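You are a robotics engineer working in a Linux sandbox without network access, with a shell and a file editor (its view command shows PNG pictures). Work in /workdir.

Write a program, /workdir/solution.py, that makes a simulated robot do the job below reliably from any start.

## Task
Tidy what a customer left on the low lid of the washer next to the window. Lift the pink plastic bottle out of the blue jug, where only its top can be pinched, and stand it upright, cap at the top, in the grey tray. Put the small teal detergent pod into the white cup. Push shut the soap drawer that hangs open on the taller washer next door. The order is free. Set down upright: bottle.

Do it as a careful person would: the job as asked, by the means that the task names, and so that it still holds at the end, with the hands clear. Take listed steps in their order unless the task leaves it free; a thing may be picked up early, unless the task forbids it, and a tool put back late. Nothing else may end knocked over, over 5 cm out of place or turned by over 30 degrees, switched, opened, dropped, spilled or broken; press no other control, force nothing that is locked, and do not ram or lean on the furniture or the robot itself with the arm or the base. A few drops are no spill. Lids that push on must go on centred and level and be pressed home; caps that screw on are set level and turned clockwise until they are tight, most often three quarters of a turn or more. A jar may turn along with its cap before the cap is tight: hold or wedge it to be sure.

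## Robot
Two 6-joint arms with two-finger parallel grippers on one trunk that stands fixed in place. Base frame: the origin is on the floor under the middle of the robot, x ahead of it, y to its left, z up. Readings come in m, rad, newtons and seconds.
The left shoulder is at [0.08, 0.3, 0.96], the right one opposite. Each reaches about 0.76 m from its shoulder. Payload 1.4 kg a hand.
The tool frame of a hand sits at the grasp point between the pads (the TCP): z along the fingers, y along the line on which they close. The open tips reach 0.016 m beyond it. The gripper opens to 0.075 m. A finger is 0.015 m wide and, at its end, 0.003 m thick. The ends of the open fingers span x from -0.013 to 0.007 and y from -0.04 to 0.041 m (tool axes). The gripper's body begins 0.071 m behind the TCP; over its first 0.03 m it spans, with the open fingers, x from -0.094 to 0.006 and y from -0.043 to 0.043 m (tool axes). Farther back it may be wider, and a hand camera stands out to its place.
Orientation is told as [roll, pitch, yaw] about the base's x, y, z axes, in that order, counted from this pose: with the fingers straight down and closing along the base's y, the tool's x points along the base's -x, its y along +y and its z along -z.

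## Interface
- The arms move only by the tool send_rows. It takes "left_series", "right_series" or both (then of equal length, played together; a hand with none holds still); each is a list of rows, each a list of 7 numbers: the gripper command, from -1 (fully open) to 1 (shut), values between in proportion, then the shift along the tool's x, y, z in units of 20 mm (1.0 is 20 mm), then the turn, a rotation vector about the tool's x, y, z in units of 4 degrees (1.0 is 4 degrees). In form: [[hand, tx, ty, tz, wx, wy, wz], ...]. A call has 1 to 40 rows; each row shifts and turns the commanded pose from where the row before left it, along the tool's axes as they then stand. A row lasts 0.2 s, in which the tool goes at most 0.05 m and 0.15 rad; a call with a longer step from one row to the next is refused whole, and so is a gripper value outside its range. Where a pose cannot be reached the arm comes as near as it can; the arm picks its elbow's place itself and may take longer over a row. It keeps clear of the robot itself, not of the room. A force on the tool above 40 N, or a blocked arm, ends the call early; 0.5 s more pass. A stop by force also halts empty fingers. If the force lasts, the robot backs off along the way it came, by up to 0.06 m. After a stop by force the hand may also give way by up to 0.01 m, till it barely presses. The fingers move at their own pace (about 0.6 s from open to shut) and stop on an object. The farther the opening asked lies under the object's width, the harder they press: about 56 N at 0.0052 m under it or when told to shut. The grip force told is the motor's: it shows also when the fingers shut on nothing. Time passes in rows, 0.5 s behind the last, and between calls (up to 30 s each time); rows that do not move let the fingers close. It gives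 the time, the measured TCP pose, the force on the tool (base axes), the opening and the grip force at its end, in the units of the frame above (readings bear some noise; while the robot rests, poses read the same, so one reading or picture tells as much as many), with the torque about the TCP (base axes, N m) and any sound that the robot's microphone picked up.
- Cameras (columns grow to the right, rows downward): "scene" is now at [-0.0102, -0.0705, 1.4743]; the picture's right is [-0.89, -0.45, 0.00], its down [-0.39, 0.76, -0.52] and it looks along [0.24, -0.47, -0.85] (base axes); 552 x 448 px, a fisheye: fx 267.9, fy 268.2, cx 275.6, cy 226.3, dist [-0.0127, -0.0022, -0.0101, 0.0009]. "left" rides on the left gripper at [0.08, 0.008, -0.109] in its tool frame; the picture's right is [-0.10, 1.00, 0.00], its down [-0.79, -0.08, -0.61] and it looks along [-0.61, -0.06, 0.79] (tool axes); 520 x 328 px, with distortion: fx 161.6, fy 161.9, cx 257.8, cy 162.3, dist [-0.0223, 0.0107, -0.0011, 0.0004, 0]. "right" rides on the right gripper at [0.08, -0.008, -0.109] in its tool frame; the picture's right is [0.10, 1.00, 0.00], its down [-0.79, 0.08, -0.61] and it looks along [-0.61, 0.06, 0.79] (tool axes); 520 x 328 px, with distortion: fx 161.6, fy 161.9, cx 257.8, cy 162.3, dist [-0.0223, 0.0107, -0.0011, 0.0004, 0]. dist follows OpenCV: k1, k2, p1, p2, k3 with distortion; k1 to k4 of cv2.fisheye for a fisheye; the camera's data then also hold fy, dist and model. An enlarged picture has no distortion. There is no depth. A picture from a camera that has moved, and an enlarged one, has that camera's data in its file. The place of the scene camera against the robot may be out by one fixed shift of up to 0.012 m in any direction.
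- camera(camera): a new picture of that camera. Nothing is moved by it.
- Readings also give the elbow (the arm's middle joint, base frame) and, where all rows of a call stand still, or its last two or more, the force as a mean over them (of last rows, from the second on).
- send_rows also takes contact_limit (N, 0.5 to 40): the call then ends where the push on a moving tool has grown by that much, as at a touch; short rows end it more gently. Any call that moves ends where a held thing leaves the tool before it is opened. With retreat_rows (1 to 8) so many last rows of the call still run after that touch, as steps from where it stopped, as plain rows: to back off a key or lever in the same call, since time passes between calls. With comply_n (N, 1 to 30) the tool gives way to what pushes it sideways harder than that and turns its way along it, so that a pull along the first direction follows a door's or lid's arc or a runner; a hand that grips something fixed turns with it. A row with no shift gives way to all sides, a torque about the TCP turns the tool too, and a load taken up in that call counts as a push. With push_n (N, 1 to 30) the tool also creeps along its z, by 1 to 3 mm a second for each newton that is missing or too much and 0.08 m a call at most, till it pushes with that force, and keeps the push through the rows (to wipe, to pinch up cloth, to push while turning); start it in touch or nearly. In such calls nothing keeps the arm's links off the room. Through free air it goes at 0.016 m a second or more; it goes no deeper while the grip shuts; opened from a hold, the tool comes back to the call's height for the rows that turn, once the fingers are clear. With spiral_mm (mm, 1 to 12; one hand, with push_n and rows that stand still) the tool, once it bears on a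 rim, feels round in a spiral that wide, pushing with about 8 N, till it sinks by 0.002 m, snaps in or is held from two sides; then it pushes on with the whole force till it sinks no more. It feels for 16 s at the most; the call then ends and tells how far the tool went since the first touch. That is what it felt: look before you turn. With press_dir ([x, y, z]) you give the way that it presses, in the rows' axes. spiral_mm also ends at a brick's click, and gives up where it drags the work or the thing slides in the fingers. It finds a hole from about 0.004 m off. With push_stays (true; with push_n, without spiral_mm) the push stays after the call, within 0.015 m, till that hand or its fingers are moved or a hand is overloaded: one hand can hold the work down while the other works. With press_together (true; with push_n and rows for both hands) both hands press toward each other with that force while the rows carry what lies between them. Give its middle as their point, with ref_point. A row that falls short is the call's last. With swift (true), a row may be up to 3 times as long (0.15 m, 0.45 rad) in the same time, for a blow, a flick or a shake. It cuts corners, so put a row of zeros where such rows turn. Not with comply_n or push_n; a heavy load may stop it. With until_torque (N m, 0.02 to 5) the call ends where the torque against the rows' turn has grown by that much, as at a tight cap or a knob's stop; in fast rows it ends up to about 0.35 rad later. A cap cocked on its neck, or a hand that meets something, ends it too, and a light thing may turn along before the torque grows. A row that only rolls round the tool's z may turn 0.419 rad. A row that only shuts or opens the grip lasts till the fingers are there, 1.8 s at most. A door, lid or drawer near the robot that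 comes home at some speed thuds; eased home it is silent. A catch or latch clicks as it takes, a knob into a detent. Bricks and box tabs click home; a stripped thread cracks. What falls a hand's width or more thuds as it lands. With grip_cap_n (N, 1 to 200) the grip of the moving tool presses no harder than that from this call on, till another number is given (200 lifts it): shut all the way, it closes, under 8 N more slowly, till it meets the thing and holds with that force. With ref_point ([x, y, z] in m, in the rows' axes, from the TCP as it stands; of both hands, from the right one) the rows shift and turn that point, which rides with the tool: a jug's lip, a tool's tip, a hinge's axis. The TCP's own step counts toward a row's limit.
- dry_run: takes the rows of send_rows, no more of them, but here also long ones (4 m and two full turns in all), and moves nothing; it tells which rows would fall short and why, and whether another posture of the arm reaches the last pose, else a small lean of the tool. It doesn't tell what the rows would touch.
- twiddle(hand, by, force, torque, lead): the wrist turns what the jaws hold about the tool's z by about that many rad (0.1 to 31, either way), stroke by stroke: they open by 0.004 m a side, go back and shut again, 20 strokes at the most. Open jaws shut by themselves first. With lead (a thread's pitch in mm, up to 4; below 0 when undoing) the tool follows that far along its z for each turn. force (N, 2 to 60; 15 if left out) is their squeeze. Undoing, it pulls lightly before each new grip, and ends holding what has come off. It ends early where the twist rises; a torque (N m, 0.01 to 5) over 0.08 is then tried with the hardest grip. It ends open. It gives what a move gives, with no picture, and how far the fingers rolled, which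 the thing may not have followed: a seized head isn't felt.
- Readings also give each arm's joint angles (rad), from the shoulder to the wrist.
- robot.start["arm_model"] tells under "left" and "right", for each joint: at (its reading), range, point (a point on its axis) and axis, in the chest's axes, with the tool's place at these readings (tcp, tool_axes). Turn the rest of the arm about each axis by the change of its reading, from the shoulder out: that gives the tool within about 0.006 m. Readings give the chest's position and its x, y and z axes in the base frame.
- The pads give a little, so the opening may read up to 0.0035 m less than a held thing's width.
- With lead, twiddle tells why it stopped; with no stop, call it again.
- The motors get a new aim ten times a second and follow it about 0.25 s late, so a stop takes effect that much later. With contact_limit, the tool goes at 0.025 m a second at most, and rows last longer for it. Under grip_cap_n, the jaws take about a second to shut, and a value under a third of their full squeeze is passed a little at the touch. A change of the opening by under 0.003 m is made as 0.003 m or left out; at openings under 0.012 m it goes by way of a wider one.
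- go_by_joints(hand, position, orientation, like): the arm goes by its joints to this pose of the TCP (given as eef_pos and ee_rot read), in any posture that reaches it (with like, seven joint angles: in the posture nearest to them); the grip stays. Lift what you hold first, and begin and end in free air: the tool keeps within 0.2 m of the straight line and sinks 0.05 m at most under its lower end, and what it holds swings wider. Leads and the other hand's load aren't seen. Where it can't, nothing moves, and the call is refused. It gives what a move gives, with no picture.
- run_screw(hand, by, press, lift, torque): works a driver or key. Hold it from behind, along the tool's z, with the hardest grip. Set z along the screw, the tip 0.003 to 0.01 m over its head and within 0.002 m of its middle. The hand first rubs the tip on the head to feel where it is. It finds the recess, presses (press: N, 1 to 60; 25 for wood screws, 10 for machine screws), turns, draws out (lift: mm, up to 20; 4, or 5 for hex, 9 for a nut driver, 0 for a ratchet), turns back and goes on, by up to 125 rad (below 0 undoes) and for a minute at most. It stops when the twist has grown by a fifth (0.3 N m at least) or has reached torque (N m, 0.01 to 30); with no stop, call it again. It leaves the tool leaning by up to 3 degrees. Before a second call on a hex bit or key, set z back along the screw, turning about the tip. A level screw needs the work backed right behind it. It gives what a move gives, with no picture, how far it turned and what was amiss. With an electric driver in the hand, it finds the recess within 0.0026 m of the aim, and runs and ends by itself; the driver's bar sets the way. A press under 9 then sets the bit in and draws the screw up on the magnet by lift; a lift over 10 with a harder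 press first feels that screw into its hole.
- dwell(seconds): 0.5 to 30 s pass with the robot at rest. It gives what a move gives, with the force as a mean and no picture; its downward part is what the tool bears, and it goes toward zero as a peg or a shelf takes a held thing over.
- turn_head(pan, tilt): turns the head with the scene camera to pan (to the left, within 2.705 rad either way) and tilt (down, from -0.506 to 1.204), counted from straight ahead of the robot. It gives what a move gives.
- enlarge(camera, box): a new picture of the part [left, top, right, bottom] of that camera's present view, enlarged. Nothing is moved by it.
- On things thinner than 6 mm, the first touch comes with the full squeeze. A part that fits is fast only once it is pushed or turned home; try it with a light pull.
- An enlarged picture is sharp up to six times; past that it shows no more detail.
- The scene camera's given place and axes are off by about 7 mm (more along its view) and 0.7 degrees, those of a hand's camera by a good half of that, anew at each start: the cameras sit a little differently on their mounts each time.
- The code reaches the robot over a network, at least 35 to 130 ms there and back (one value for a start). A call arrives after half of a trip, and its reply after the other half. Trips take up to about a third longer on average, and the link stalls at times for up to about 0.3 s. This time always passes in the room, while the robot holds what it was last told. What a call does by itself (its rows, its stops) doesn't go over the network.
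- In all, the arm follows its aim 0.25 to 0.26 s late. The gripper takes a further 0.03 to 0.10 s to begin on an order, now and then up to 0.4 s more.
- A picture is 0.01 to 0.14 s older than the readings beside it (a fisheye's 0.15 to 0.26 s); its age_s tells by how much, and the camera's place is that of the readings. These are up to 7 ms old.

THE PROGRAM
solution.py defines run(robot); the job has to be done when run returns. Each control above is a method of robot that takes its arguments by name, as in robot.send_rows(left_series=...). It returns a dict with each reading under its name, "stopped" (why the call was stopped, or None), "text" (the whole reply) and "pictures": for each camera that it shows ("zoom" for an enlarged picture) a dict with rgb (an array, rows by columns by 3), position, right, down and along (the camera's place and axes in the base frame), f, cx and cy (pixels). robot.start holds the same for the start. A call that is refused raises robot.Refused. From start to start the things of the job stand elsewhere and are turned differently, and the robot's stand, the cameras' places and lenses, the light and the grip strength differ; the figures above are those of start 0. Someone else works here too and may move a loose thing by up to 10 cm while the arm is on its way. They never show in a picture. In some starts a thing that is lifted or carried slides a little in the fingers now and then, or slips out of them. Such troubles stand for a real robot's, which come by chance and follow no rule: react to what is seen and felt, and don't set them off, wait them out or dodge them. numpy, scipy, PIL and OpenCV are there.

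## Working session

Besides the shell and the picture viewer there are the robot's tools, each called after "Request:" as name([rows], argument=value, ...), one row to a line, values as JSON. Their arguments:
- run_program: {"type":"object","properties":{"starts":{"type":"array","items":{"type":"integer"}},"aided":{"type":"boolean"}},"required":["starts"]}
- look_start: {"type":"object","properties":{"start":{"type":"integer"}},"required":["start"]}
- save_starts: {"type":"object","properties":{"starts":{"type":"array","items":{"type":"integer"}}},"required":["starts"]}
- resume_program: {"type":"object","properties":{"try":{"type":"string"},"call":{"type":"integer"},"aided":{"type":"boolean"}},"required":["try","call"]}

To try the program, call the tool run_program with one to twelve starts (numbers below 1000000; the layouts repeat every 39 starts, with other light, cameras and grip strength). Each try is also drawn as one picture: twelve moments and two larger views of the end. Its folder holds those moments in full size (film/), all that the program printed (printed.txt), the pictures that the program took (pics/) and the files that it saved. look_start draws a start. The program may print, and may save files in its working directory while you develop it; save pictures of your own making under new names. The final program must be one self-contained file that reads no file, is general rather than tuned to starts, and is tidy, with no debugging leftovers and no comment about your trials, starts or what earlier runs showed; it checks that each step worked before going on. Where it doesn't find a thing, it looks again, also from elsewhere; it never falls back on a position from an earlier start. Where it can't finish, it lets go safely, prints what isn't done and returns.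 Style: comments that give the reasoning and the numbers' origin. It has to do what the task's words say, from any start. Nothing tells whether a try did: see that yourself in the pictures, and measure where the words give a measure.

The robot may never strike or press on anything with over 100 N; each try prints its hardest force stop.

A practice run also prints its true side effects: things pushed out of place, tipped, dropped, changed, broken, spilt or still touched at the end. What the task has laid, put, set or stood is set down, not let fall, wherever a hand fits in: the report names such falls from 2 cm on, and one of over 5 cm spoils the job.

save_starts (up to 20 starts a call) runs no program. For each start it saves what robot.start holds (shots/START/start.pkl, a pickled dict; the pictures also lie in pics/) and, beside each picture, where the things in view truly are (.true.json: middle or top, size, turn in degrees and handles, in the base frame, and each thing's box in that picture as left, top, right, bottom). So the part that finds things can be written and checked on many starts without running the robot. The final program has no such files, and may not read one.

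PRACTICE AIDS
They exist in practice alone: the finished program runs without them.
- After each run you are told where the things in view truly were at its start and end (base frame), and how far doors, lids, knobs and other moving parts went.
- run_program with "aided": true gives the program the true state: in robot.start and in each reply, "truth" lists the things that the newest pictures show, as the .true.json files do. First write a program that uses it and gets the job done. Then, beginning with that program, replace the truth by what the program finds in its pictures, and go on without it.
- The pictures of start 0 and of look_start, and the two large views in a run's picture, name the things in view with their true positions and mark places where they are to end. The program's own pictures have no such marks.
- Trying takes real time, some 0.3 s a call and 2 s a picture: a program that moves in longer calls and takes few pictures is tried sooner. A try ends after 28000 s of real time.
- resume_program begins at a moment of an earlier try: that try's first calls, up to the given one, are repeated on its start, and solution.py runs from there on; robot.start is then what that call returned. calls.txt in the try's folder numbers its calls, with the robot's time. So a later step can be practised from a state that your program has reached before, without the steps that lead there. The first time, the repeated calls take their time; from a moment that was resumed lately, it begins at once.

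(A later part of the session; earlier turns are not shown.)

```bash
cd /workdir/dev; cat src/c_vision.py
```

```text
# ---------------------------------------------------------------------------------------------
# Pictures, and fitting edges to them

GONE = 0.3  # chance edges match up to this share of an outline where nothing stands
# The likeness that a thing must have to count as found: over that of anything else on the lid.
FOUND = {"jug": 0.58, "tray": 0.62, "bottle": 0.4, "cup": 0.42, "pod": 0.3}


def sharp_edges(image):
    """Eight maps from 0 to 1, of the sharp edges that face in each of eight directions."""
    logs = np.log(image + 25)  # in logarithms the light's strength drops out
    logs = 2 * logs - logs.mean(-1, keepdims=True)  # hue counts double: shading has none
    down, right = np.gradient(cv2.GaussianBlur(logs, None, 0.9), axis=(0, 1))
    across = np.dstack([norm(x * right + y * down)
                        for x, y, _ in heading(np.arange(8) * np.pi / 8).tolist()])
    # Grain slopes along the edge as much as across it, and a shadow's slope is a broad one.
    sharp = across - 1.5 * np.roll(across, 4, -1) - 0.7 * cv2.GaussianBlur(across, None, 3)
    return np.tanh(np.maximum(sharp, 0) / 0.015)


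def edge_lookup(maps, pixels, normal):
    """What the maps of sharp_edges hold at these pixels, for edges that face this way."""
    inside = np.clip(np.round(pixels), 0, np.array(maps.shape[1::-1]) - 1).astype(int)
    facing = np.round(bearing(normal) * 8 / np.pi).astype(int) % 8
    return maps[inside[..., 1], inside[..., 0], facing]


class View(Body):
    """A picture from a camera that rides on a body: the head, or a hand's tool frame."""

    def __init__(self, picture, place, axes):
        """The carrier's place and axes are given in the frame of the picture's own data."""
        super().__init__("view", place, axes)
        camera = np.column_stack([picture[key] for key in ("right", "down", "along")])
        self.mount_place = (np.array(picture["position"]) - self.place) @ self.axes
        self.mount_axes = self.axes.T @ Rotation.from_matrix(camera).as_matrix()
        self.focal = np.array([picture["f"], picture.get("fy", picture["f"])])
        self.centre = np.array([picture["cx"], picture["cy"]])
        self.fisheye = picture.get("model") == "fisheye"
        self.distortion = picture.get("dist")
        self.image = picture["rgb"].astype(np.float32)
        self.robot_depth = np.full(self.image.shape[:2], 9, np.float32)  # 9 m: nothing in the way
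        self.edge_maps = sharp_edges(self.image)
        self.darkest_near = cv2.erode(self.image.min(-1), np.ones((5, 5)))

    @property
    def eye(self):
        return self.point(self.mount_place)

    def local(self, points):
        return (points - self.eye) @ (self.axes @ self.mount_axes)

    def project(self, points):
        """Pixels of points, by OpenCV's lens models."""
        local, d = self.local(points), self.distortion
        flat, depth = local[..., :2], local[..., 2:]
        if self.fisheye:
            radius = norm(flat)[..., None] + 1e-9
            angle = np.arctan2(radius, depth)
            a2 = np.minimum(angle, 1.3) ** 2  # the polynomials only hold inside the picture
            radial = 1 + a2 * (d[0] + a2 * (d[1] + a2 * (d[2] + a2 * d[3])))
            flat = flat / radius * angle * radial
        else:
            flat = flat / np.maximum(depth, 1e-3)
            if d is not None:
                r2, skew = np.minimum(dot(flat, flat), 5)[..., None], np.array([d[3], d[2]])
                radial = 1 + r2 * (d[0] + r2 * (d[1] + r2 * d[4]))
                flat = flat * (radial + 2 * (flat @ skew)[..., None]) + r2 * skew
        return self.centre + self.focal * flat

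    def normals(self, edges):
        """The edge points' pixels, and the picture's direction outward across each edge."""
        place = edges[..., :3]
        pixels = self.project(place)
        normal = unit(self.project(place + 1e-4 * edges[..., 3:6]) - pixels)[..., ::-1] * [1, -1]
        outward = self.project(place + 1e-4 * edges[..., 6:9]) - pixels
        return pixels, normal * np.sign(dot(normal, outward))[..., None]

    def part_ahead(self, cloud):
        """A convex cloud, cut off 1 cm before the lens."""
        beyond = self.local(cloud)[:, 2:] - 0.01
        kept = beyond[:, 0] > 0
        share = beyond[kept] / (beyond[kept] - beyond[~kept, None])
        cuts = cloud[kept] + share * (cloud[~kept, None] - cloud[kept])
        return np.vstack([cloud[kept], *cuts])

    def depth_map(self, clouds):
        """How far the robot or these convex clouds are at each pixel, with 2 pixels to spare."""
        depth = self.robot_depth.copy()
        for cloud in clouds:
            ahead = self.part_ahead(cloud)
            if len(ahead):
                hull = cv2.convexHull(np.round(self.project(ahead)).astype(np.int32))
                layer = np.zeros(depth.shape, np.uint8)
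                cv2.fillConvexPoly(layer, hull, 1)
                cv2.polylines(layer, [hull], True, 1, 4)
                distance = norm(cloud - self.eye).min()
                depth[(layer > 0) & (depth > distance)] = distance
        return depth

    def depth_before(self, body, bodies):
        return self.depth_map([cloud for other in bodies if other.name != body.name
                               for cloud in other.screens(self.eye)])

    def sees(self, points, depth):
        pixels = self.project(points)
        inside = np.all((pixels > 3) & (pixels < np.array(depth.shape[::-1]) - 4), -1)
        return inside & (sample(depth, pixels)[..., 0] > norm(points - self.eye))


def sample(image, pixels):
    """The image's values between its pixels; in rows of 1000, as OpenCV limits a map's size."""
    flat = np.clip(pixels, -1e4, 1e4).reshape(-1, 2).astype(np.float32)
    padded = np.pad(flat, ((0, 1000 - len(flat) % 1000), (0, 0))).reshape(-1, 1000, 2)
    values = cv2.remap(image, padded, None, cv2.INTER_LINEAR, borderMode=cv2.BORDER_REPLICATE)
    channels = values.size // (len(padded) * 1000)
    return values.reshape(-1, channels)[:len(flat)].reshape(pixels.shape[:-1] + (channels,))


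def edge_strength(inner, outer, contrast):
    """The colour step as far as it goes the expected way, relative to the brightness."""
    step = (outer - inner) / ((outer + inner).mean(-1, keepdims=True) / 2 + 25)
    step = 2 * step - step.mean(-1, keepdims=True)  # hue counts double: shading has none
    size = norm(step)
    along = dot(step, unit(contrast))
    return np.where(contrast.any(-1), along * np.abs(along) / (size + 1e-6), size)


def edge_score(view, edges, gap, image):
    """From 0 to 1 for each edge point: is there such an edge within gap pixels of it?"""
    pixels, normal = view.normals(edges)
    inner, outer = sample(image, pixels - gap * normal), sample(image, pixels + gap * normal)
    return np.tanh(np.maximum(edge_strength(inner, outer, edges[..., 9:]), 0) / 0.25)


def match(view, edges, reach):
    """Seeks each edge along its normal. Gives the pixels to it, its weight, and pixels per m."""
    pixels, normal = view.normals(edges)
    offsets = steps(reach + 1.5, 0.5)
    line = pixels[:, None] + offsets[:, None] * normal[:, None]
    along = normal[:, None, ::-1] * [1, -1]
    colours = sum(sample(view.image, line + k * along) for k in (-1, 0, 1)) / 3
    strength = edge_strength(colours[:, :-4], colours[:, 4:], edges[:, None, 9:])
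    # The strongest peak wins, near ones with some favour; a parabola gives its exact place.
    before, here, after = strength[:, :-2], strength[:, 1:-1], strength[:, 2:]
    offsets = offsets[3:-3]
    peak = (here >= before) & (here >= after)
    merit = np.where(peak, np.tanh(here / 0.4), -1) * (1 - 0.4 * (offsets / reach) ** 2)
    best = np.arange(len(edges)), merit.argmax(1)
    curve = np.minimum(before[best] - 2 * here[best] + after[best], -1e-6)
    found = offsets[best[1]] + np.clip(0.25 * (before[best] - after[best]) / curve, -0.5, 0.5)
    slope = np.stack([dot(view.project(edges[:, :3] + 1e-5 * axis) - pixels, normal) / 1e-5
                      for axis in np.eye(3)], 1)
    return found, ramp(here[best], 0.02, 0.12) * peak[best], slope


def blur_of(slope):
    """How far a true edge may lie from the model's: 0.7 pixels of noise and 0.7 mm of shape."""
    return 0.7 * np.hypot(1, 0.001 * norm(slope))


def visible_edges(view, body, bodies):
    edges = body.edges(view.eye)
    seen = view.sees(edges[:, :3], view.depth_before(body, bodies))
    # Where glare has burnt the picture white, a missing edge tells nothing.
    seen &= sample(view.darkest_near, view.project(edges[:, :3]))[:, 0] < 236
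    if body.name in ("washers", "drawer"):  # these face the front, and don't show edge-on
        seen &= unit(edges[:, :3] - view.eye)[:, 0] > 0.25
    sights = np.linspace(view.eye, edges[:, :3], 10, endpoint=False)
    for name in ("lid", "tall washer"):  # their boxes are 15 mm too wide, but not too high
        seen &= box_distance(sights - 0.015 * Z, *FURNITURE[name]).min(0) > -0.02
    return edges[seen], len(edges)


def agreement(view, body, bodies):
    """The share of a body's edges that is in view, and the share of those that is found."""
    edges, total = visible_edges(view, body, bodies)
    if not len(edges):
        return 0.0, 0.0
    pixels, normal = view.normals(edges)
    slack = np.hypot(1, 0.001 * view.focal[0] / norm(edges[:, :3] - view.eye))
    near = pixels + steps(1, 0.5)[:, None, None] * slack[:, None] * normal
    return len(edges) / total, edge_lookup(view.edge_maps, near, normal).max(0).mean()


def fit(views, bodies, spreads, reaches, hiding=None, moved=0):
    """Shifts and turns views and bodies till the bodies' edges lie on those in the pictures.

    spreads tells for each one that may move how far off it may be, in 3 shifts and 3 turns;
    moved is how much of that a first guess has used up. Each of reaches makes one round, in which
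    the edges are sought so many pixels to each side.
    """
    slots = {key: slice(6 * i, 6 * i + 6) for i, key in enumerate(spreads)}
    stiffness = np.maximum(np.concatenate(list(spreads.values())), 1e-6) ** -2
    moved = moved + np.zeros(len(stiffness))
    for reach in reaches:
        rows = []
        for view, body in itertools.product(views, bodies):
            edges, _ = visible_edges(view, body, bodies if hiding is None else hiding)
            found, weight, slope = match(view, edges, reach)
            jacobian = np.zeros((len(edges), len(moved)))
            for key, sign in ((body, 1), (view, -1)):
                if key in slots:
                    lever = np.cross(edges[:, :3] - key.hinge, slope)
                    jacobian[:, slots[key]] = sign * np.hstack([slope, lever])
            rows.append((jacobian, found, weight, blur_of(slope)))
        jacobian, found, weight, blur = (np.concatenate(column) for column in zip(*rows))
        step = np.zeros(len(moved))
        for width in np.geomspace(reach, reach / 4, 6):
            # Stray edges are weighted down. Neighbours err alike, so four count as one.
            miss = (jacobian @ step - found) / np.maximum(width, 1.5 * blur)
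            weighted = jacobian.T * weight / (1 + miss ** 2) ** 2 / (4 * blur ** 2)
            step = np.linalg.solve(weighted @ jacobian + np.diag(stiffness),
                                   weighted @ found - stiffness * moved)
        moved += step
        for key, slot in slots.items():
            key.nudge(step[slot])


def best_few(scores, places, apart, count):
    """Indices of the best scores whose places lie apart from each other."""
    scores, chosen = scores.copy(), []
    while len(chosen) < count and np.isfinite(scores.max()):
        chosen.append(scores.argmax())
        scores[norm(places - places[chosen[-1]]) < apart] = -np.inf
    return chosen


def align(view, bodies, shift, swing):
    """Corrects a view that may be off by about shift (m) and swing (rad); tells if that worked.

    The washers come first among the bodies. To the camera any such error looks much like a turn,
    so turns are tried on a grid first. With things close by that may not do, and then it is tried
    from places round about as well.
    """
    # A true match finds about twice the edges that chance does, which gains by a wider search.
    needed = np.interp(shift, [0.003, 0.008], [0.5, 0.6])
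    edges = np.vstack([visible_edges(view, body, bodies)[0] for body in bodies])[::2]
    if len(edges) < 15:
        return False
    span = 2.5 * np.hypot(swing, shift / np.median(norm(edges[:, :3] - view.eye)))
    step = max(2.5 / view.focal[0], span / 12)
    turns = grid(steps(span, step), steps(span, step), steps(2 * swing, 0.04))
    turns = turns @ (view.axes @ view.mount_axes).T
    gap = step * view.focal[0]
    blurred = cv2.GaussianBlur(view.image, None, gap / 2)
    turned = np.repeat(edges[None], len(turns), 0)
    best_share, best = 0, view
    for offset in 2 * shift * np.vstack([np.zeros(3), np.eye(3), -np.eye(3)]):
        turned[..., :3] = view.eye + (edges[:, :3] - view.eye - offset) @ turn(turns)
        for index in best_few(edge_score(view, turned, gap, blurred).mean(1), turns, 2.5 * step, 2):
            trial = copy.copy(view)
            guess = np.r_[offset + np.cross(turns[index], view.place - view.eye), turns[index]]
            trial.nudge(guess)
            fit([trial], bodies, {trial: np.repeat([shift, swing], 3)}, (8, 6, 4, 3), moved=guess)
            shown, found = np.array([agreement(trial, body, bodies) for body in bodies]).T
            counts = shown * [len(body.edges(view.eye)) for body in bodies]
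            # A loose thing that doesn't show at all may have been moved, so it counts for less.
            counts[1:] *= np.where(found[1:] < GONE, 0.25, 1)
            share = counts @ found / max(counts.sum(), 30)
            if share > best_share:
                best_share, best = share, trial
        if best_share > 0.8:
            break
    if best_share > needed:
        view.place, view.axes = best.place, best.axes
    return best_share > needed


def colour_cues(image, grey):
    """For each thing a map from 0 to 1 of its colour.

    The limits are logarithms of ratios to the washers' grey paint in the same picture, so the
    light's strength and the camera's colour cast drop out.
    """
    ratio = np.log((cv2.GaussianBlur(image, None, 1) + 8) / (grey + 8)).astype(np.float32)
    red, blue = ratio[..., 0] - ratio[..., 1], ratio[..., 2] - ratio[..., 1]
    light = ratio.mean(-1)
    return {
        "jug": ramp(blue, 0.15, 0.35) * ramp(-red, 0.0, 0.15),
        "pod": ramp(-red, 0.2, 0.5) * ramp(-blue, -0.3, -0.12),
        "cup": 0.2 + 0.8 * ramp(red - blue, 0.02, 0.12) * ramp(light, -0.4, -0.1),  # half clear
        "tray": ramp(-light, 0.1, 0.6) * ramp(-np.hypot(red, blue), -0.4, -0.25),
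        "bottle": ramp(red, 0.03, 0.12) * ramp(red + blue, 0.02, 0.1) * ramp(light, -0.6, -0.3),
        "yellow": ramp(-blue, 0.15, 0.4) * ramp(red, -0.1, 0.05),
    }


def head_view(picture, base):
    """The head's picture in the washer's frame; its errors turn it about the lens."""
    view = View(picture, picture["position"], np.eye(3))
    view.place, view.axes = base.point(view.place), base.axes
    return view


def base_under(view, picture):
    """The base frame that goes with a corrected head view: the robot stands level on the floor."""
    axes = turn(bearing(view.axes[:, 0]) * Z)
    return Body("base", (view.place - axes @ picture["position"]) * [1, 1, 0], axes)


def locate_robot(picture):
    """The base frame as a body in the washer's frame; None if the picture shows no panels."""
    view = head_view(picture, Body("base"))
    cues = colour_cues(view.image, np.median(view.image[view.image.mean(-1) > 60], 0))
    # Each panel is teal inside and not around it, and each label is yellow.
    inside = grid(np.linspace(-0.03, 0.29, 7), [0.955, 1.025])
    around = np.vstack([grid(np.linspace(-0.03, 0.29, 4), [0.92, 1.08]),
                        grid([-0.075, 0.33], [0.96, 0.99, 1.02])])
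    inside, around = (np.array([on_panel(y, z) for y, z in spots]) for spots in (inside, around))
    label = grid([-0.008], np.linspace(-0.13, 0.13, 7), [0.84])
    patches = [(np.vstack([inside, inside + TALL_PANEL]), cues["pod"], 1.0),
               (np.vstack([around, around + TALL_PANEL]), cues["pod"], -1.0),
               (np.vstack([label, label + WASHER_PITCH * Y]), cues["yellow"], 0.3)]
    # The first grid of x, y and heading spans the stands from which both the lid and the drawer
    # are in reach; the second is a finer one about its best.
    best = np.array([-0.6, 0.15, 0.0])
    for halves, sizes in (((0.24, 0.4, 1.3), (0.03, 0.03, 0.04)),
                          ((0.04, 0.06, 0.08), (0.008, 0.008, 0.01))):
        stands = best + grid(*map(steps, halves, sizes))
        places, axes = stands * [1, 1, 0], turn(stands[:, 2:] * Z)
        scores = np.zeros(len(stands))
        for points, cue, weight in patches:
            pixels = view.project((points - places[:, None]) @ axes)
            scores += weight * sample(cue, pixels).mean((1, 2))
        best = stands[scores.argmax()]
    view = head_view(picture, Body("base", best * [1, 1, 0], turn(best[2] * Z)))
    fit([view], [WASHERS], {view: [0.03, 0.03, 0.012, 0.012, 0.012, 0.05]}, (5, 4, 3, 3, 2))
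    if scores.max() < 0.35 or agreement(view, WASHERS, [])[1] < 0.3:
        return None
    return base_under(view, picture)


def resting_spread(name, shift):
    """How a thing that stands on the lid, or the drawer on its runners, may be off."""
    if name == "drawer":
        return [shift, 0, 0, 0, 0, 0]
    return [shift, shift, 0, 0, 0, 20 * shift if name in ("pod", "tray") else 0]


def search_drawer(view):
    """The drawer at the opening where its front's outline shows best; None if it isn't seen."""
    drawers = [Body("drawer", DRAWER_SHUT - opening * X) for opening in np.arange(0, 0.18, 0.002)]
    edges = np.array([drawer.edges(view.eye) for drawer in drawers])
    seen = view.sees(edges[..., :3], view.robot_depth)
    drawer = drawers[(edge_lookup(view.edge_maps, *view.normals(edges)) * seen).mean(1).argmax()]
    fit([view], [drawer], {drawer: resting_spread("drawer", 0.003)}, (3, 3))
    shown, found = agreement(view, drawer, [])
    return drawer if shown > 0.5 and found > 0.4 else None


def lid_cues(view, bodies):
    """The colour cues of a picture, by the lid's paint in it; None if too little lid shows."""
    spots = grid(np.linspace(0.02, 0.25, 8), np.linspace(-0.31, 0.31, 20), [LID])
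    paint = spots[view.sees(spots, view.depth_before(WASHERS, bodies))]
    if len(paint) < 10:
        return None
    colours = sample(view.image, view.project(paint))
    unshaded = colours[colours.mean(1) >= np.median(colours.mean(1))]
    return colour_cues(view.image, np.median(unshaded, 0))


def likeness(outline_share, colour_share):
    """The outline counts for more than the colour, which glare can wash out."""
    return outline_share * np.sqrt(colour_share + 0.1)


def colour_within(cue, pixels):
    """The cue on a ring well inside an outline."""
    return sample(cue, 0.6 * pixels + 0.4 * pixels.mean(-2, keepdims=True))[..., 0]


def likeness_of(view, body, bodies):
    """How well the part of a thing that is in view shows; NaN if the picture can't tell."""
    cues, points = lid_cues(view, bodies), body.edges(view.eye)[:, :3]
    seen = view.sees(points, view.depth_before(body, bodies))
    if cues is None or not seen.any():
        return np.nan
    return likeness(agreement(view, body, bodies)[1],
                    colour_within(cues[body.name], view.project(points))[seen].mean())


def floor_under(place, bodies):
    """The height at which things stand here."""
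    inside = any(body.name in ("tray", "jug") and thing_distance(place + 0.01 * Z, body) < 0
                 for body in bodies)
    return LID + FLOOR_THICKNESS * inside


def search(view, name, bodies):
    """Seeks a thing all over the lid, by its colour and its outline; None if it isn't seen."""
    others = [body for body in bodies if body.name != name]
    cues, depth = lid_cues(view, others), view.depth_before(Body(name), others)
    if cues is None:
        return None
    size = 0.005
    shifts = grid(steps(0.04, size), steps(0.04, size), [0])
    yaws = {"tray": np.arange(0, np.pi, 0.08), "pod": np.arange(0, np.pi / 2, 0.4)}.get(name, [0])
    poses, scores, maps = [], [], {}
    # The outline hardly changes within 4 cm, so one is made for each cell of the lid.
    for x, y, yaw in grid(np.arange(0.035, 0.25, 0.08), np.arange(-0.28, 0.3, 0.08), yaws):
        body = Body(name, [x, y, LID], turn(yaw * Z))
        # It stands clear of the tower and of the tall washer.
        back_left = np.vstack(body.clouds())[:, :2].max(0)
        free = shifts[np.all(back_left + shifts[:, :2] < [0.29, 0.355], 1)]
        # Seen at under 27 degrees it has the panel's clutter behind it, which can pass for it.
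        # Such a view is only trusted within 5 cm of where the thing was.
        free = free[np.any([unit(view.eye - body.place - free)[:, 2] > 0.45]
                           + [norm(body.place + free - last.place) < 0.05
                              for last in bodies if last.name == name], 0)]
        if not len(free):
            continue
        slack = min(round(0.7 * size * view.focal[0] / norm(body.place - view.eye)), 5)
        if slack not in maps:
            maps[slack] = cv2.dilate(view.edge_maps, np.ones((2 * slack + 1,) * 2))
        edges = body.edges(view.eye)[::2]
        points = edges[:, :3] + free[:, None]
        pixels, seen = view.project(points), view.sees(points, depth)
        merits = np.stack([edge_lookup(maps[slack], pixels, view.normals(edges)[1]),
                           colour_within(cues[name], pixels)])
        scores.append((merits * seen).sum(2) / np.maximum(seen.sum(1), 0.6 * len(edges)))
        poses.append(free + [x, y, yaw])
    if not poses:
        return None
    poses, scores = np.vstack(poses), np.hstack(scores)
    trials = []
    for index in best_few(likeness(*scores), poses * [1, 1, 0.1], 0.02, 6):
        x, y, yaw = poses[index]
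        body = Body(name, [x, y, floor_under(np.array([x, y, LID]), others)], turn(yaw * Z))
        fit([view], [body], {body: resting_spread(name, 0.005)}, (4, 3, 2), others)
        shown, found = agreement(view, body, others)
        trials.append((likeness(found * min(shown / 0.6, 1), scores[1, index]), body))
    score, body = max(trials, key=lambda trial: trial[0])
    return body if score > FOUND[name] else None


def through_mouth(view, vessel, colour, bodies, nearer=0.0):
    """The share of a vessel's mouth through which a thing's colour shows; NaN if it is hidden.

    A disc of 0.7 of the mouth's radius counts, in its middle or so many radii nearer to the camera.
    """
    heights, radii = PROFILES[vessel.name]
    disc = round_solid(*grid(0.7 * np.sqrt(np.linspace(0.1, 1, 5)), [0]))
    disc += nearer * heading(bearing(view.eye - vessel.place))
    mouth = vessel.place + radii[-1] * disc + heights[-1] * Z
    cues, seen = lid_cues(view, bodies), view.sees(mouth, view.depth_before(vessel, bodies))
    if cues is None or seen.mean() < 0.5:
        return np.nan
    return sample(cues[colour], view.project(mouth[seen])).mean()


def search_bottle(view, bodies):
    """The bottle in the jug, whose blue inside it then hides, or else on its own."""
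    others = [body for body in bodies if body.name != "bottle"]
    for jug in others:
        if jug.name == "jug" and through_mouth(view, jug, "jug", others) < 0.5:
            bottle = Body("bottle", jug.point(FLOOR_THICKNESS * Z))
            fit([view], [bottle], {bottle: resting_spread("bottle", 0.002)}, (4, 3), others)
            if agreement(view, bottle, others)[1] > GONE:
                return bottle
    return search(view, "bottle", others)
```

```bash
cd /workdir/dev; cat src/d_arm.py
```

```text
# ---------------------------------------------------------------------------------------------
# The arms. Link lengths and limits are those of robot.start["arm_model"]. A posture is
# (bearing, lean of the upper arm, bend of the elbow, lean of the wrist, swing, roll), with the
# leans counted outward from straight up.

SHOULDER_OFFSET, UPPER_ARM, FOREARM, WRIST = 0.02, 0.264, 0.2522, 0.074
HAND_LENGTH, HAND_OFFSET, FOREARM_KINK = 0.1663, 0.044, 0.240
LEAST_BEND = 0.2  # with a straighter elbow the arm follows its rows badly; it costs 2.6 mm of reach
FULL_OPEN = 0.075
PLATFORM = ([-0.06, -0.41, 0.8], [0.175, 0.41, 0.9])  # what the arms stand on, in the base frame
ENOUGH_ROOM = 0.025  # some five times what a hand is off after a look

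# How far the six joints (rad) and the shoulder (m) may truly lie from what is read: before the
# first look, and anew from one look to the next. The wrist's lean adds up three joints.
LEANS_ADD = np.eye(9) + np.outer(np.eye(9)[3], np.eye(9)[1] + np.eye(9)[2])
FIRST_DOUBT, NEW_DOUBT = (LEANS_ADD @ np.diag(np.square(spread)) @ LEANS_ADD.T for spread in (
    [0.02, 0.02, 0.02, 0.05, 0.03, 0.03, 0.006, 0.006, 0.005],
    [0.003, 0.003, 0.003, 0.006, 0.006, 0.006, 0.002, 0.002, 0.002]))

Path = collections.namedtuple("Path", "worth room places axes")
NO_PATH = Path(-np.inf, -np.inf, None, None)

# The right-hand finger at zero opening, measured in the hand's camera: its inner face's upper
# edge, and the outer edge of its underside.
FINGER_TOP = np.array([[0.002, 0, 0.0161], [-0.008, 0, 0.0126], [-0.020, 0, -0.0031],
                       [-0.032, 0, -0.0226], [-0.046, 0, -0.0427]])
FINGER_BOTTOM = np.array([[0.007, 0.0015, 0.015], [0.007, 0.0037, 0.004], [0.007, 0.0058, -0.010],
                          [0.007, 0.0117, -0.025], [0.007, 0.0202, -0.045]])
FINGER_BASE = np.array([[0.007, 0.026, -0.055], [0.007, 0.026, -0.068], [-0.04, 0.022, -0.06],
                        [-0.1, 0.01, -0.06], [-0.074, 0.007, -0.045]])
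FINGER = np.vstack([FINGER_TOP, FINGER_BOTTOM, FINGER_BASE])
# The rest of the hand as balls (x, y, z, radius) in the tool frame.
RAIL = grid([-0.002, -0.044, -0.086], [-0.038, 0, 0.038], [-0.077], [0.01])
MOTOR = grid([-HAND_OFFSET], [0], [-0.11, -0.14, -0.17], [0.033])
CAMERA = np.array([[0.01, 0, -0.118, 0.01], [0.035, 0, -0.118, 0.01], [0.06, 0, -0.118, 0.01],
                   [0.085, 0, -0.118, 0.018]])
HAND_BALLS = np.vstack([RAIL, MOTOR, CAMERA])
JOINT_RADII = np.array([0.06, 0.06, 0.048, 0.055, 0.05, 0.04])

# Round things as (heights, radii), for keeping clear of them.
PROFILES = {"jug": ([0, JUG_HEIGHT], [0.038, JUG_RADIUS]),
            "cup": ([0, CUP_HEIGHT], [0.025, CUP_RADIUS]),
            "pod": ([0, POD_HEIGHT], [0.028, 0.028]),
            "bottle": ([0, 0.135, NECK, CAP_TOP], [BOTTLE_RADIUS, BOTTLE_RADIUS, 0.018, 0.018])}
BOXES = {"tray": ([*-TRAY_HALF, 0], [*TRAY_HALF, TRAY_HEIGHT]),
         "drawer": ([-0.019, -0.062, 0], [0.2, 0.062, 0.095])}


def signed_distance(*beyond):
    """From how far a point lies beyond a solid's faces in each direction."""
    outside = np.sqrt(sum(np.maximum(each, 0) ** 2 for each in beyond))
    return outside + np.minimum(np.maximum.reduce(beyond), 0)


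def box_distance(points, low, high):
    return signed_distance(*(np.maximum(low[i] - points[..., i], points[..., i] - high[i])
                             for i in range(3)))


def thing_distance(points, body):
    local = (points - body.place) @ body.axes
    if body.name in BOXES:
        return box_distance(local, *BOXES[body.name])
    heights, radii = PROFILES[body.name]
    height = local[..., 2]
    return signed_distance(norm(local[..., :2]) - np.interp(height, heights, radii),
                           np.maximum(-height, height - heights[-1]))


def hand_axes(way, pitch):
    """Tool axes that close level; the fingers point that way, pitched up from straight down."""
    way, pitch = np.broadcast_arrays(way, pitch)
    out, sin, cos = heading(way), np.sin(pitch)[..., None], np.cos(pitch)[..., None]
    return np.stack([-cos * out - sin * Z, np.cross(Z, out), sin * out - cos * Z], -1)


def fingers(points, width):
    """Both fingers, from points on one."""
    right = points + width / 2 * Y
    return right, right * [1, -1, 1]


def around_ball(centre, radius):
    directions = grid(*[[-1, 0, 1]] * 3)
    return centre + radius * unit(directions[directions.any(1)])


def are_near(place, axes, other_place, other_axes):
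    """Whether two poses are within 4 cm and 0.25 rad of each other."""
    return ((norm(place - other_place) < 0.04)
            & ((axes * other_axes).sum((-1, -2)) > 1 + 2 * np.cos(0.25)))


class Arm:
    """One arm, with what is known of its errors. Poses and postures are true ones, not readings."""

    def __init__(self, robot, side, base, things):
        self.robot, self.side, self.base, self.things = robot, side, base, things
        self.sign = 1 if side == "left" else -1
        self.offsets, self.shift = np.zeros(6), np.zeros(3)  # of the joints and of the shoulder
        self.doubt = FIRST_DOUBT
        self.lens_shift = np.zeros(3)  # of the camera from its nominal place
        self.measured = False  # whether a look has told these yet
        self.width = FULL_OPEN  # the opening asked for
        self.load = None  # the held thing, in the tool frame
        self.way_out = None  # the pose to go back to, while the hand is in among the things
        self.shunned = []  # the poses from which something has gone wrong
        self.read(robot.start)
        self.aim = self.posture  # what the motors were last told

    # Kinematics

    @property
    def pivot(self):
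        return self.base.point([0.06, 0.3 * self.sign, 0.96]) + self.shift

    @property
    def least_bend(self):
        return LEAST_BEND + max(self.offsets[2], -0.1)

    def way_to(self, place):
        return bearing(place - self.pivot)

    def drawn_in(self, way):
        """The pose in which the arm, turned that way, lies folded low."""
        return self.pivot + 0.28 * heading(way) + 0.05 * Z, hand_axes(way, 1.1)

    def chain(self, posture):
        """The tool's place and axes; and shoulder, elbow, kink, wrist joints and swing motor."""
        way, upper, bend, wrist, swing, roll = np.moveaxis(posture[..., None], -2, 0)
        out = heading(way[..., 0]) @ self.base.axes.T

        def leaning(angle):
            return np.sin(angle) * out + np.cos(angle) * Z

        joints = np.cumsum([self.pivot + SHOULDER_OFFSET * out, UPPER_ARM * leaning(upper),
                            FOREARM * leaning(upper + bend), WRIST * leaning(wrist)], 0)
        z = np.cos(swing) * leaning(wrist) + np.sin(swing) * np.cross(Z, out)
        unrolled = leaning(wrist + np.pi / 2)
        x = np.cos(roll) * unrolled + np.sin(roll) * np.cross(z, unrolled)
        place = joints[3] + HAND_LENGTH * z + HAND_OFFSET * x
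        kink = joints[2] - 0.2 * leaning(upper + bend + FOREARM_KINK)
        return (place, np.stack([x, np.cross(z, x), z], -1),
                np.stack([*joints[:2], kink, *joints[2:], joints[3] - 0.045 * unrolled], -2))

    def pose(self, posture=None):
        return self.chain(self.posture if posture is None else posture)[:2]

    def solve(self, place, axes, least_bend=None):
        """The posture for a pose, and whether the arm can take it."""
        axes = self.base.axes.T @ axes
        x, z = axes[..., 0], axes[..., 2]
        straightest = np.cos(self.least_bend if least_bend is None else least_bend)
        joint = (place - self.pivot) @ self.base.axes - HAND_OFFSET * x - HAND_LENGTH * z
        way = bearing(joint)
        out = heading(way)
        swing = np.arcsin(np.clip(dot(z, np.cross(Z, out)), -1, 1))
        wrist = np.arctan2(dot(z, out), z[..., 2]) % (2 * np.pi)
        far = dot(joint, out) - SHOULDER_OFFSET - WRIST * np.sin(wrist)
        high = joint[..., 2] - WRIST * np.cos(wrist)
        cosine = (far ** 2 + high ** 2 - UPPER_ARM ** 2 - FOREARM ** 2) / (2 * UPPER_ARM * FOREARM)
        bend = np.arccos(np.clip(cosine, -1, straightest))
        upper = np.arctan2(far, high) - np.arctan2(FOREARM * np.sin(bend),
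                                                   UPPER_ARM + FOREARM * np.cos(bend))
        unrolled = np.cos(wrist)[..., None] * out - np.sin(wrist)[..., None] * Z
        roll = np.arctan2(dot(x, np.cross(z, unrolled)), dot(x, unrolled))
        posture = np.stack(np.broadcast_arrays(way, upper, bend, wrist, swing, roll), -1)
        # Each motor stays some 0.1 rad short of its end.
        way, upper, bend, wrist, swing, roll = np.moveaxis(posture - self.offsets, -1, 0)
        return posture, ((cosine <= straightest) & (bend < 2.72) & (np.abs(upper - 0.26) < 1.7)
                         & (np.abs(wrist - upper - bend - FOREARM_KINK) < 1.45)
                         & (np.abs(way) < 2.45) & (np.abs(swing) < 1.4) & (np.abs(roll) < 1.95))

    def read(self, reply):
        angles = Rotation.from_euler("xyz", reply[self.side + "_ee_rot"]).as_matrix()
        self.read_pose = np.array(reply[self.side + "_eef_pos"]), angles @ np.diag([-1, 1, -1])
        motors = self.solve(self.base.point(self.read_pose[0]) + self.shift,
                            self.base.axes @ self.read_pose[1], 0)[0]
        self.posture = motors + self.offsets
        self.gap = reply[self.side + "_grip_width"]
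        self.squeeze = reply[self.side + "_finger_force"]
        self.heard = reply.get("heard", "")

    def correct(self, place, axes):
        """Lays the error that a look has found to the joints and the shoulder (a Kalman filter)."""
        def miss(step):
            here, here_axes = self.pose(self.posture + step[:6])
            return np.r_[place - here - step[6:], turn_vector(axes @ here_axes.T)]

        slope = np.column_stack([miss(-each) - miss(each) for each in 1e-5 * np.eye(9)]) / 2e-5
        doubt = self.doubt + NEW_DOUBT
        noise = np.diag(np.repeat([0.0005, 0.002], 3) ** 2)
        gain = doubt @ slope.T @ np.linalg.inv(slope @ doubt @ slope.T + noise)
        self.adjust(gain @ miss(np.zeros(9)), doubt - gain @ slope @ doubt)

    def forget_errors(self):
        self.adjust(-np.r_[self.offsets, self.shift], FIRST_DOUBT)
        self.lens_shift = np.zeros(3)

    def adjust(self, step, doubt):
        self.doubt, self.shift = doubt, self.shift + step[6:]
        self.offsets, self.posture, self.aim = (
            each + step[:6] for each in (self.offsets, self.posture, self.aim))

    def held(self):
        place, axes = self.pose()
        return Body(self.load.name, place + axes @ self.load.place, axes @ self.load.axes)

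    def holds(self):
        """Empty fingers press with 0.2 N at most, unless they have shut on each other."""
        return self.gap > 0.012 and self.squeeze > 0.8

    def carries(self, *names):
        return self.load is not None and self.load.name in names

    def note_held(self, body):
        place, axes = self.pose()
        self.load = Body(body.name, (body.place - place) @ axes, axes.T @ body.axes)

    def supposing(self, **changes):
        """The arm as it would be if these things stood elsewhere, or (None) were gone."""
        arm = copy.copy(self)
        arm.things = {name: body for name, body in {**self.things, **changes}.items() if body}
        return arm

    # Shape

    def hand_clouds(self):
        """The hand's convex parts in the tool frame."""
        parts = [np.vstack([around_ball(ball[:3], ball[3]) for ball in balls])
                 for balls in (RAIL, MOTOR)]
        return [*fingers(FINGER, self.gap), *parts]

    def clouds(self, posture=None):
        """What the arm hides from the head, with 12 mm to spare for the doubt about its pose."""
        place, axes, joints = self.chain(self.posture if posture is None else posture)
        stalk = np.vstack([around_ball(ball[:3], ball[3]) for ball in CAMERA])
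        hand = [place + around_ball(part[:, None], 0.012).reshape(-1, 3) @ axes.T
                for part in self.hand_clouds() + [stalk]]
        balls = list(map(around_ball, joints, JOINT_RADII + 0.012))
        return hand + list(map(np.vstack, zip(balls, balls[1:])))

    def clearance(self, posture, touching=(), width=None, empty=False):
        """How far the arm and its load stay from everything.

        What is named as touching may be met by the fingers and the load, not by the rest.
        """
        place, axes, joints = self.chain(posture)
        ends = list(fingers(FINGER, width or max(self.width, self.gap)))
        if self.load and not empty:
            ends.append(np.vstack(self.load.clouds())[::6])
        ends = np.vstack(ends)
        tool = np.vstack([ends, HAND_BALLS[:, :3]]) @ np.swapaxes(axes, -1, -2)
        points = np.concatenate([place[..., None, :] + tool, joints[..., 1:, :]], -2)
        radii = np.r_[np.zeros(len(ends)), HAND_BALLS[:, 3], JOINT_RADII[1:]]
        gaps = {name: box_distance(points, *box) for name, box in FURNITURE.items()}
        for name, body in {"drawer": OPEN_DRAWER, **self.things}.items():
            gaps[name] = thing_distance(points, body)
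        gaps["platform"] = box_distance((points - self.shift - self.base.place) @ self.base.axes,
                                        *PLATFORM)
        return np.min([(gap - radii)[..., len(ends) * (name in touching):].min(-1)
                       for name, gap in gaps.items()], 0)

    def best_path(self, places, axes, penalty, margin=ENOUGH_ROOM, **contact):
        """Of many paths (option, pose along it), the one with most room, less its penalty.

        Room is the least of the clearance, a margin given, and what reach is left to spare.
        """
        places, axes = np.broadcast_arrays(places[..., None], axes)
        places = places[..., 0]
        # A path that begins where the hand is gets 5 mm of favour, or it would waver between two.
        # Each failure there takes 4 mm off, so that a new try soon goes another way.
        penalty = penalty - 0.005 * are_near(places[:, 0], axes[:, 0], *self.pose())
        for pose in self.shunned:
            penalty += 0.004 * are_near(places[:, 0], axes[:, 0], *pose)
        postures, possible = self.solve(places, axes)
        bend = postures[..., 2].min(-1)
        spare = (UPPER_ARM + FOREARM) * (np.cos(self.least_bend / 2) - np.cos(bend / 2))
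        limit = np.minimum(np.minimum(margin, ENOUGH_ROOM), 0.003 + 2.5 * spare)
        hope = np.where(possible.all(-1), limit - penalty, -np.inf)
        best = NO_PATH
        # Clearance takes long to work out, so the most hopeful options come first.
        for batch in np.array_split(np.argsort(-hope), len(hope) // 60 + 1):
            if hope[batch[0]] <= best.worth:
                break
            room = self.clearance(postures[batch], **contact).min(-1)
            worth = np.where(room > 0.003, np.minimum(hope[batch], room - penalty[batch]), -np.inf)
            if worth.max() > best.worth:
                k = worth.argmax()
                best = Path(worth[k], room[k], places[batch[k]], axes[batch[k]])
        return best

    # Motion

    def send(self, rows, **options):
        for first in range(0, len(rows), 40):
            options[self.side + "_series"] = rows[first:first + 40]
            reply = self.robot.send_rows(**options)
            self.read(reply)
            if reply["stopped"]:
                self.aim = self.posture  # a stop drops the command where the arm has got to
                return reply["stopped"]
        return None

    def row(self, shift=(0, 0, 0), rotation=(0, 0, 0)):
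        return [1 - 2 * self.width / FULL_OPEN, *(np.array(shift) / 0.02).tolist(),
                *(np.degrees(rotation) / 4).tolist()]

    def command(self, legs, speed, **options):
        """Leads the motors' aim along legs (arrays of postures), easing in and out of each.

        The speed is in m/s; a turn of 1 rad counts as 0.25 m. Gives why it was stopped, if it was.
        """
        aims = [self.aim]
        for leg in legs:
            leg = np.vstack([aims[-1], leg])
            fine = np.linspace(leg[:-1], leg[1:], 9, axis=1).reshape(-1, 6)
            places, axes, _ = self.chain(fine)
            turns = norm(turn_vector(np.swapaxes(axes[:-1], 1, 2) @ axes[1:]))
            lengths = np.maximum(norm(np.diff(places, axis=0)), 0.25 * turns)
            gone = np.r_[0, np.cumsum(lengths + 1e-9)]
            time = np.linspace(0, 1, int(1.5 * gone[-1] / (0.2 * speed)) + 2)[1:]
            share = time * time * (3 - 2 * time)  # its top speed is 1.5 times the mean
            aims += list(np.column_stack([np.interp(share * gone[-1], gone, q) for q in fine.T]))
        places, axes, _ = self.chain(np.array(aims) - self.offsets)
        back = np.swapaxes(axes[:-1], 1, 2)
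        rows = map(self.row, rotated(back, np.diff(places, axis=0)), turn_vector(back @ axes[1:]))
        self.aim = aims[-1]
        return self.send(list(rows), **options)

    def follow(self, legs, speed):
        stopped = self.command(legs, speed)
        self.keep_hold()
        # The robot takes the soft pod's yielding in the grip for its loss.
        if stopped and "left the tool" in stopped:
            stopped = self.command(legs, speed)
            self.keep_hold()
        if stopped:
            raise Trouble(f"the {self.side} arm was stopped: {stopped}")

    def leading(self, postures):
        """Aims for these postures with the lead that the soft joints need at present."""
        most = 0.25 if self.load else 0.08  # the full bottle weighs the hand down by some 4 cm
        aims = postures + np.clip(self.aim - self.posture, -most, most)
        aims[..., 2] = np.maximum(aims[..., 2], self.least_bend)
        return aims

    def reach(self, place, axes):
        """The posture for a pose that has to be met; 4 mm of shortfall are let pass."""
        posture, possible = self.solve(place, axes)
        short = norm(self.pose(posture)[0] - place)
        if not np.all(possible | ((short > 1e-6) & (short < 0.004))):
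            raise Trouble(f"the {self.side} arm doesn't reach")
        return posture

    def settle(self, posture, within):
        """Friction and weight leave the arm off its aim, so that is led on by what is missing."""
        goal_place, goal_axes = self.pose(posture)
        for _ in range(6):
            place, axes = self.pose()
            if (norm(place - goal_place) < within
                    and 0.08 * norm(turn_vector(axes.T @ goal_axes)) < within):
                return
            self.follow([self.leading(posture)], 0.1)

    def glide(self, place, axes, speed=0.06, within=0.0015):
        """Goes in a straight line to a pose."""
        here, here_axes = self.pose()
        share = np.linspace(0, 1, 6)[1:, None]
        rotation = turn(share * turn_vector(here_axes.T @ axes))
        path = self.solve(here + share * (place - here), here_axes @ rotation)[0]
        goal = self.reach(place, axes)
        self.follow([self.leading(path)], speed)
        self.settle(goal, within)

    def back_out(self):
        pose, self.way_out = self.way_out, None
        if pose:
            self.glide(*pose, within=0.01)

    def detours(self, posture):
        """A posture, and others near it that are drawn back and raised."""
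        place, axes = self.pose(posture)
        out = heading(self.way_to(place))
        back, up, tilt = grid([0, 0.04, 0.1, 0.2], [0, 0.04, 0.09, 0.16], [0, 1.6]).T[:, 2:, None]
        # Tilting with the rise, as if about the shoulder, keeps a far hand in reach.
        others, possible = self.solve(place - back * out + up * Z,
                                      turn(up * tilt * np.cross(out, Z)) @ axes)
        return np.vstack([posture, np.unique(others[possible], axis=0)])

    def leg_costs(self, starts, ends):
        """A leg costs its length in joint space, and much more where it comes near anything."""
        starts, ends = np.broadcast_arrays(starts, ends)
        room = self.clearance(np.linspace(starts, ends, 14, axis=-2))
        length = norm((ends - starts) * [0.6, 0.3, 0.2, 0.5, 0.3, 0.2])
        return length * (1 + 120 * (ramp(-room, -0.04, 0.04) ** 2).mean(-1)), room.min(-1)

    def travel(self, place, axes, speed=0.15):
        """Goes to a pose around whatever is in the way."""
        goal = self.reach(place, axes)
        first, last = self.detours(self.posture), self.detours(goal)
        parts = [self.leg_costs(self.posture, first[:, None]), self.leg_costs(first[:, None], last),
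                 self.leg_costs(last, goal)]
        # No route may come nearer to anything than 8 mm, or than its two ends have to.
        least = min(0.008, self.clearance(np.array([self.posture, goal])).min() - 0.002)
        cost = sum(np.where(room < least, np.inf, cost) for cost, room in parts)
        if not np.isfinite(cost.min()):
            raise Trouble(f"the {self.side} arm has no free way")
        i, j = np.unravel_index(cost.argmin(), cost.shape)
        legs = np.array([first[i], last[j], goal])[[i > 0, True, j > 0]]
        self.follow(self.leading(legs) if self.load else legs, speed)
        self.settle(goal, 0.004)

    def grip(self, width, force=200):
        self.width = width
        self.send([self.row()], grip_cap_n=force)

    def tighten(self, force):
        """Follows a thing that yields, in steps of 4 mm: the gripper leaves out smaller ones."""
        for _ in range(2):
            if self.squeeze < force and self.width > 0.018:
                self.width -= 0.004
                self.send([self.row()])

    def keep_hold(self):
        if self.load:
            self.tighten(1.0)
            if not self.holds():
                name, self.load = self.load.name, None
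                raise Trouble(f"the {name} slipped out of the fingers")
```

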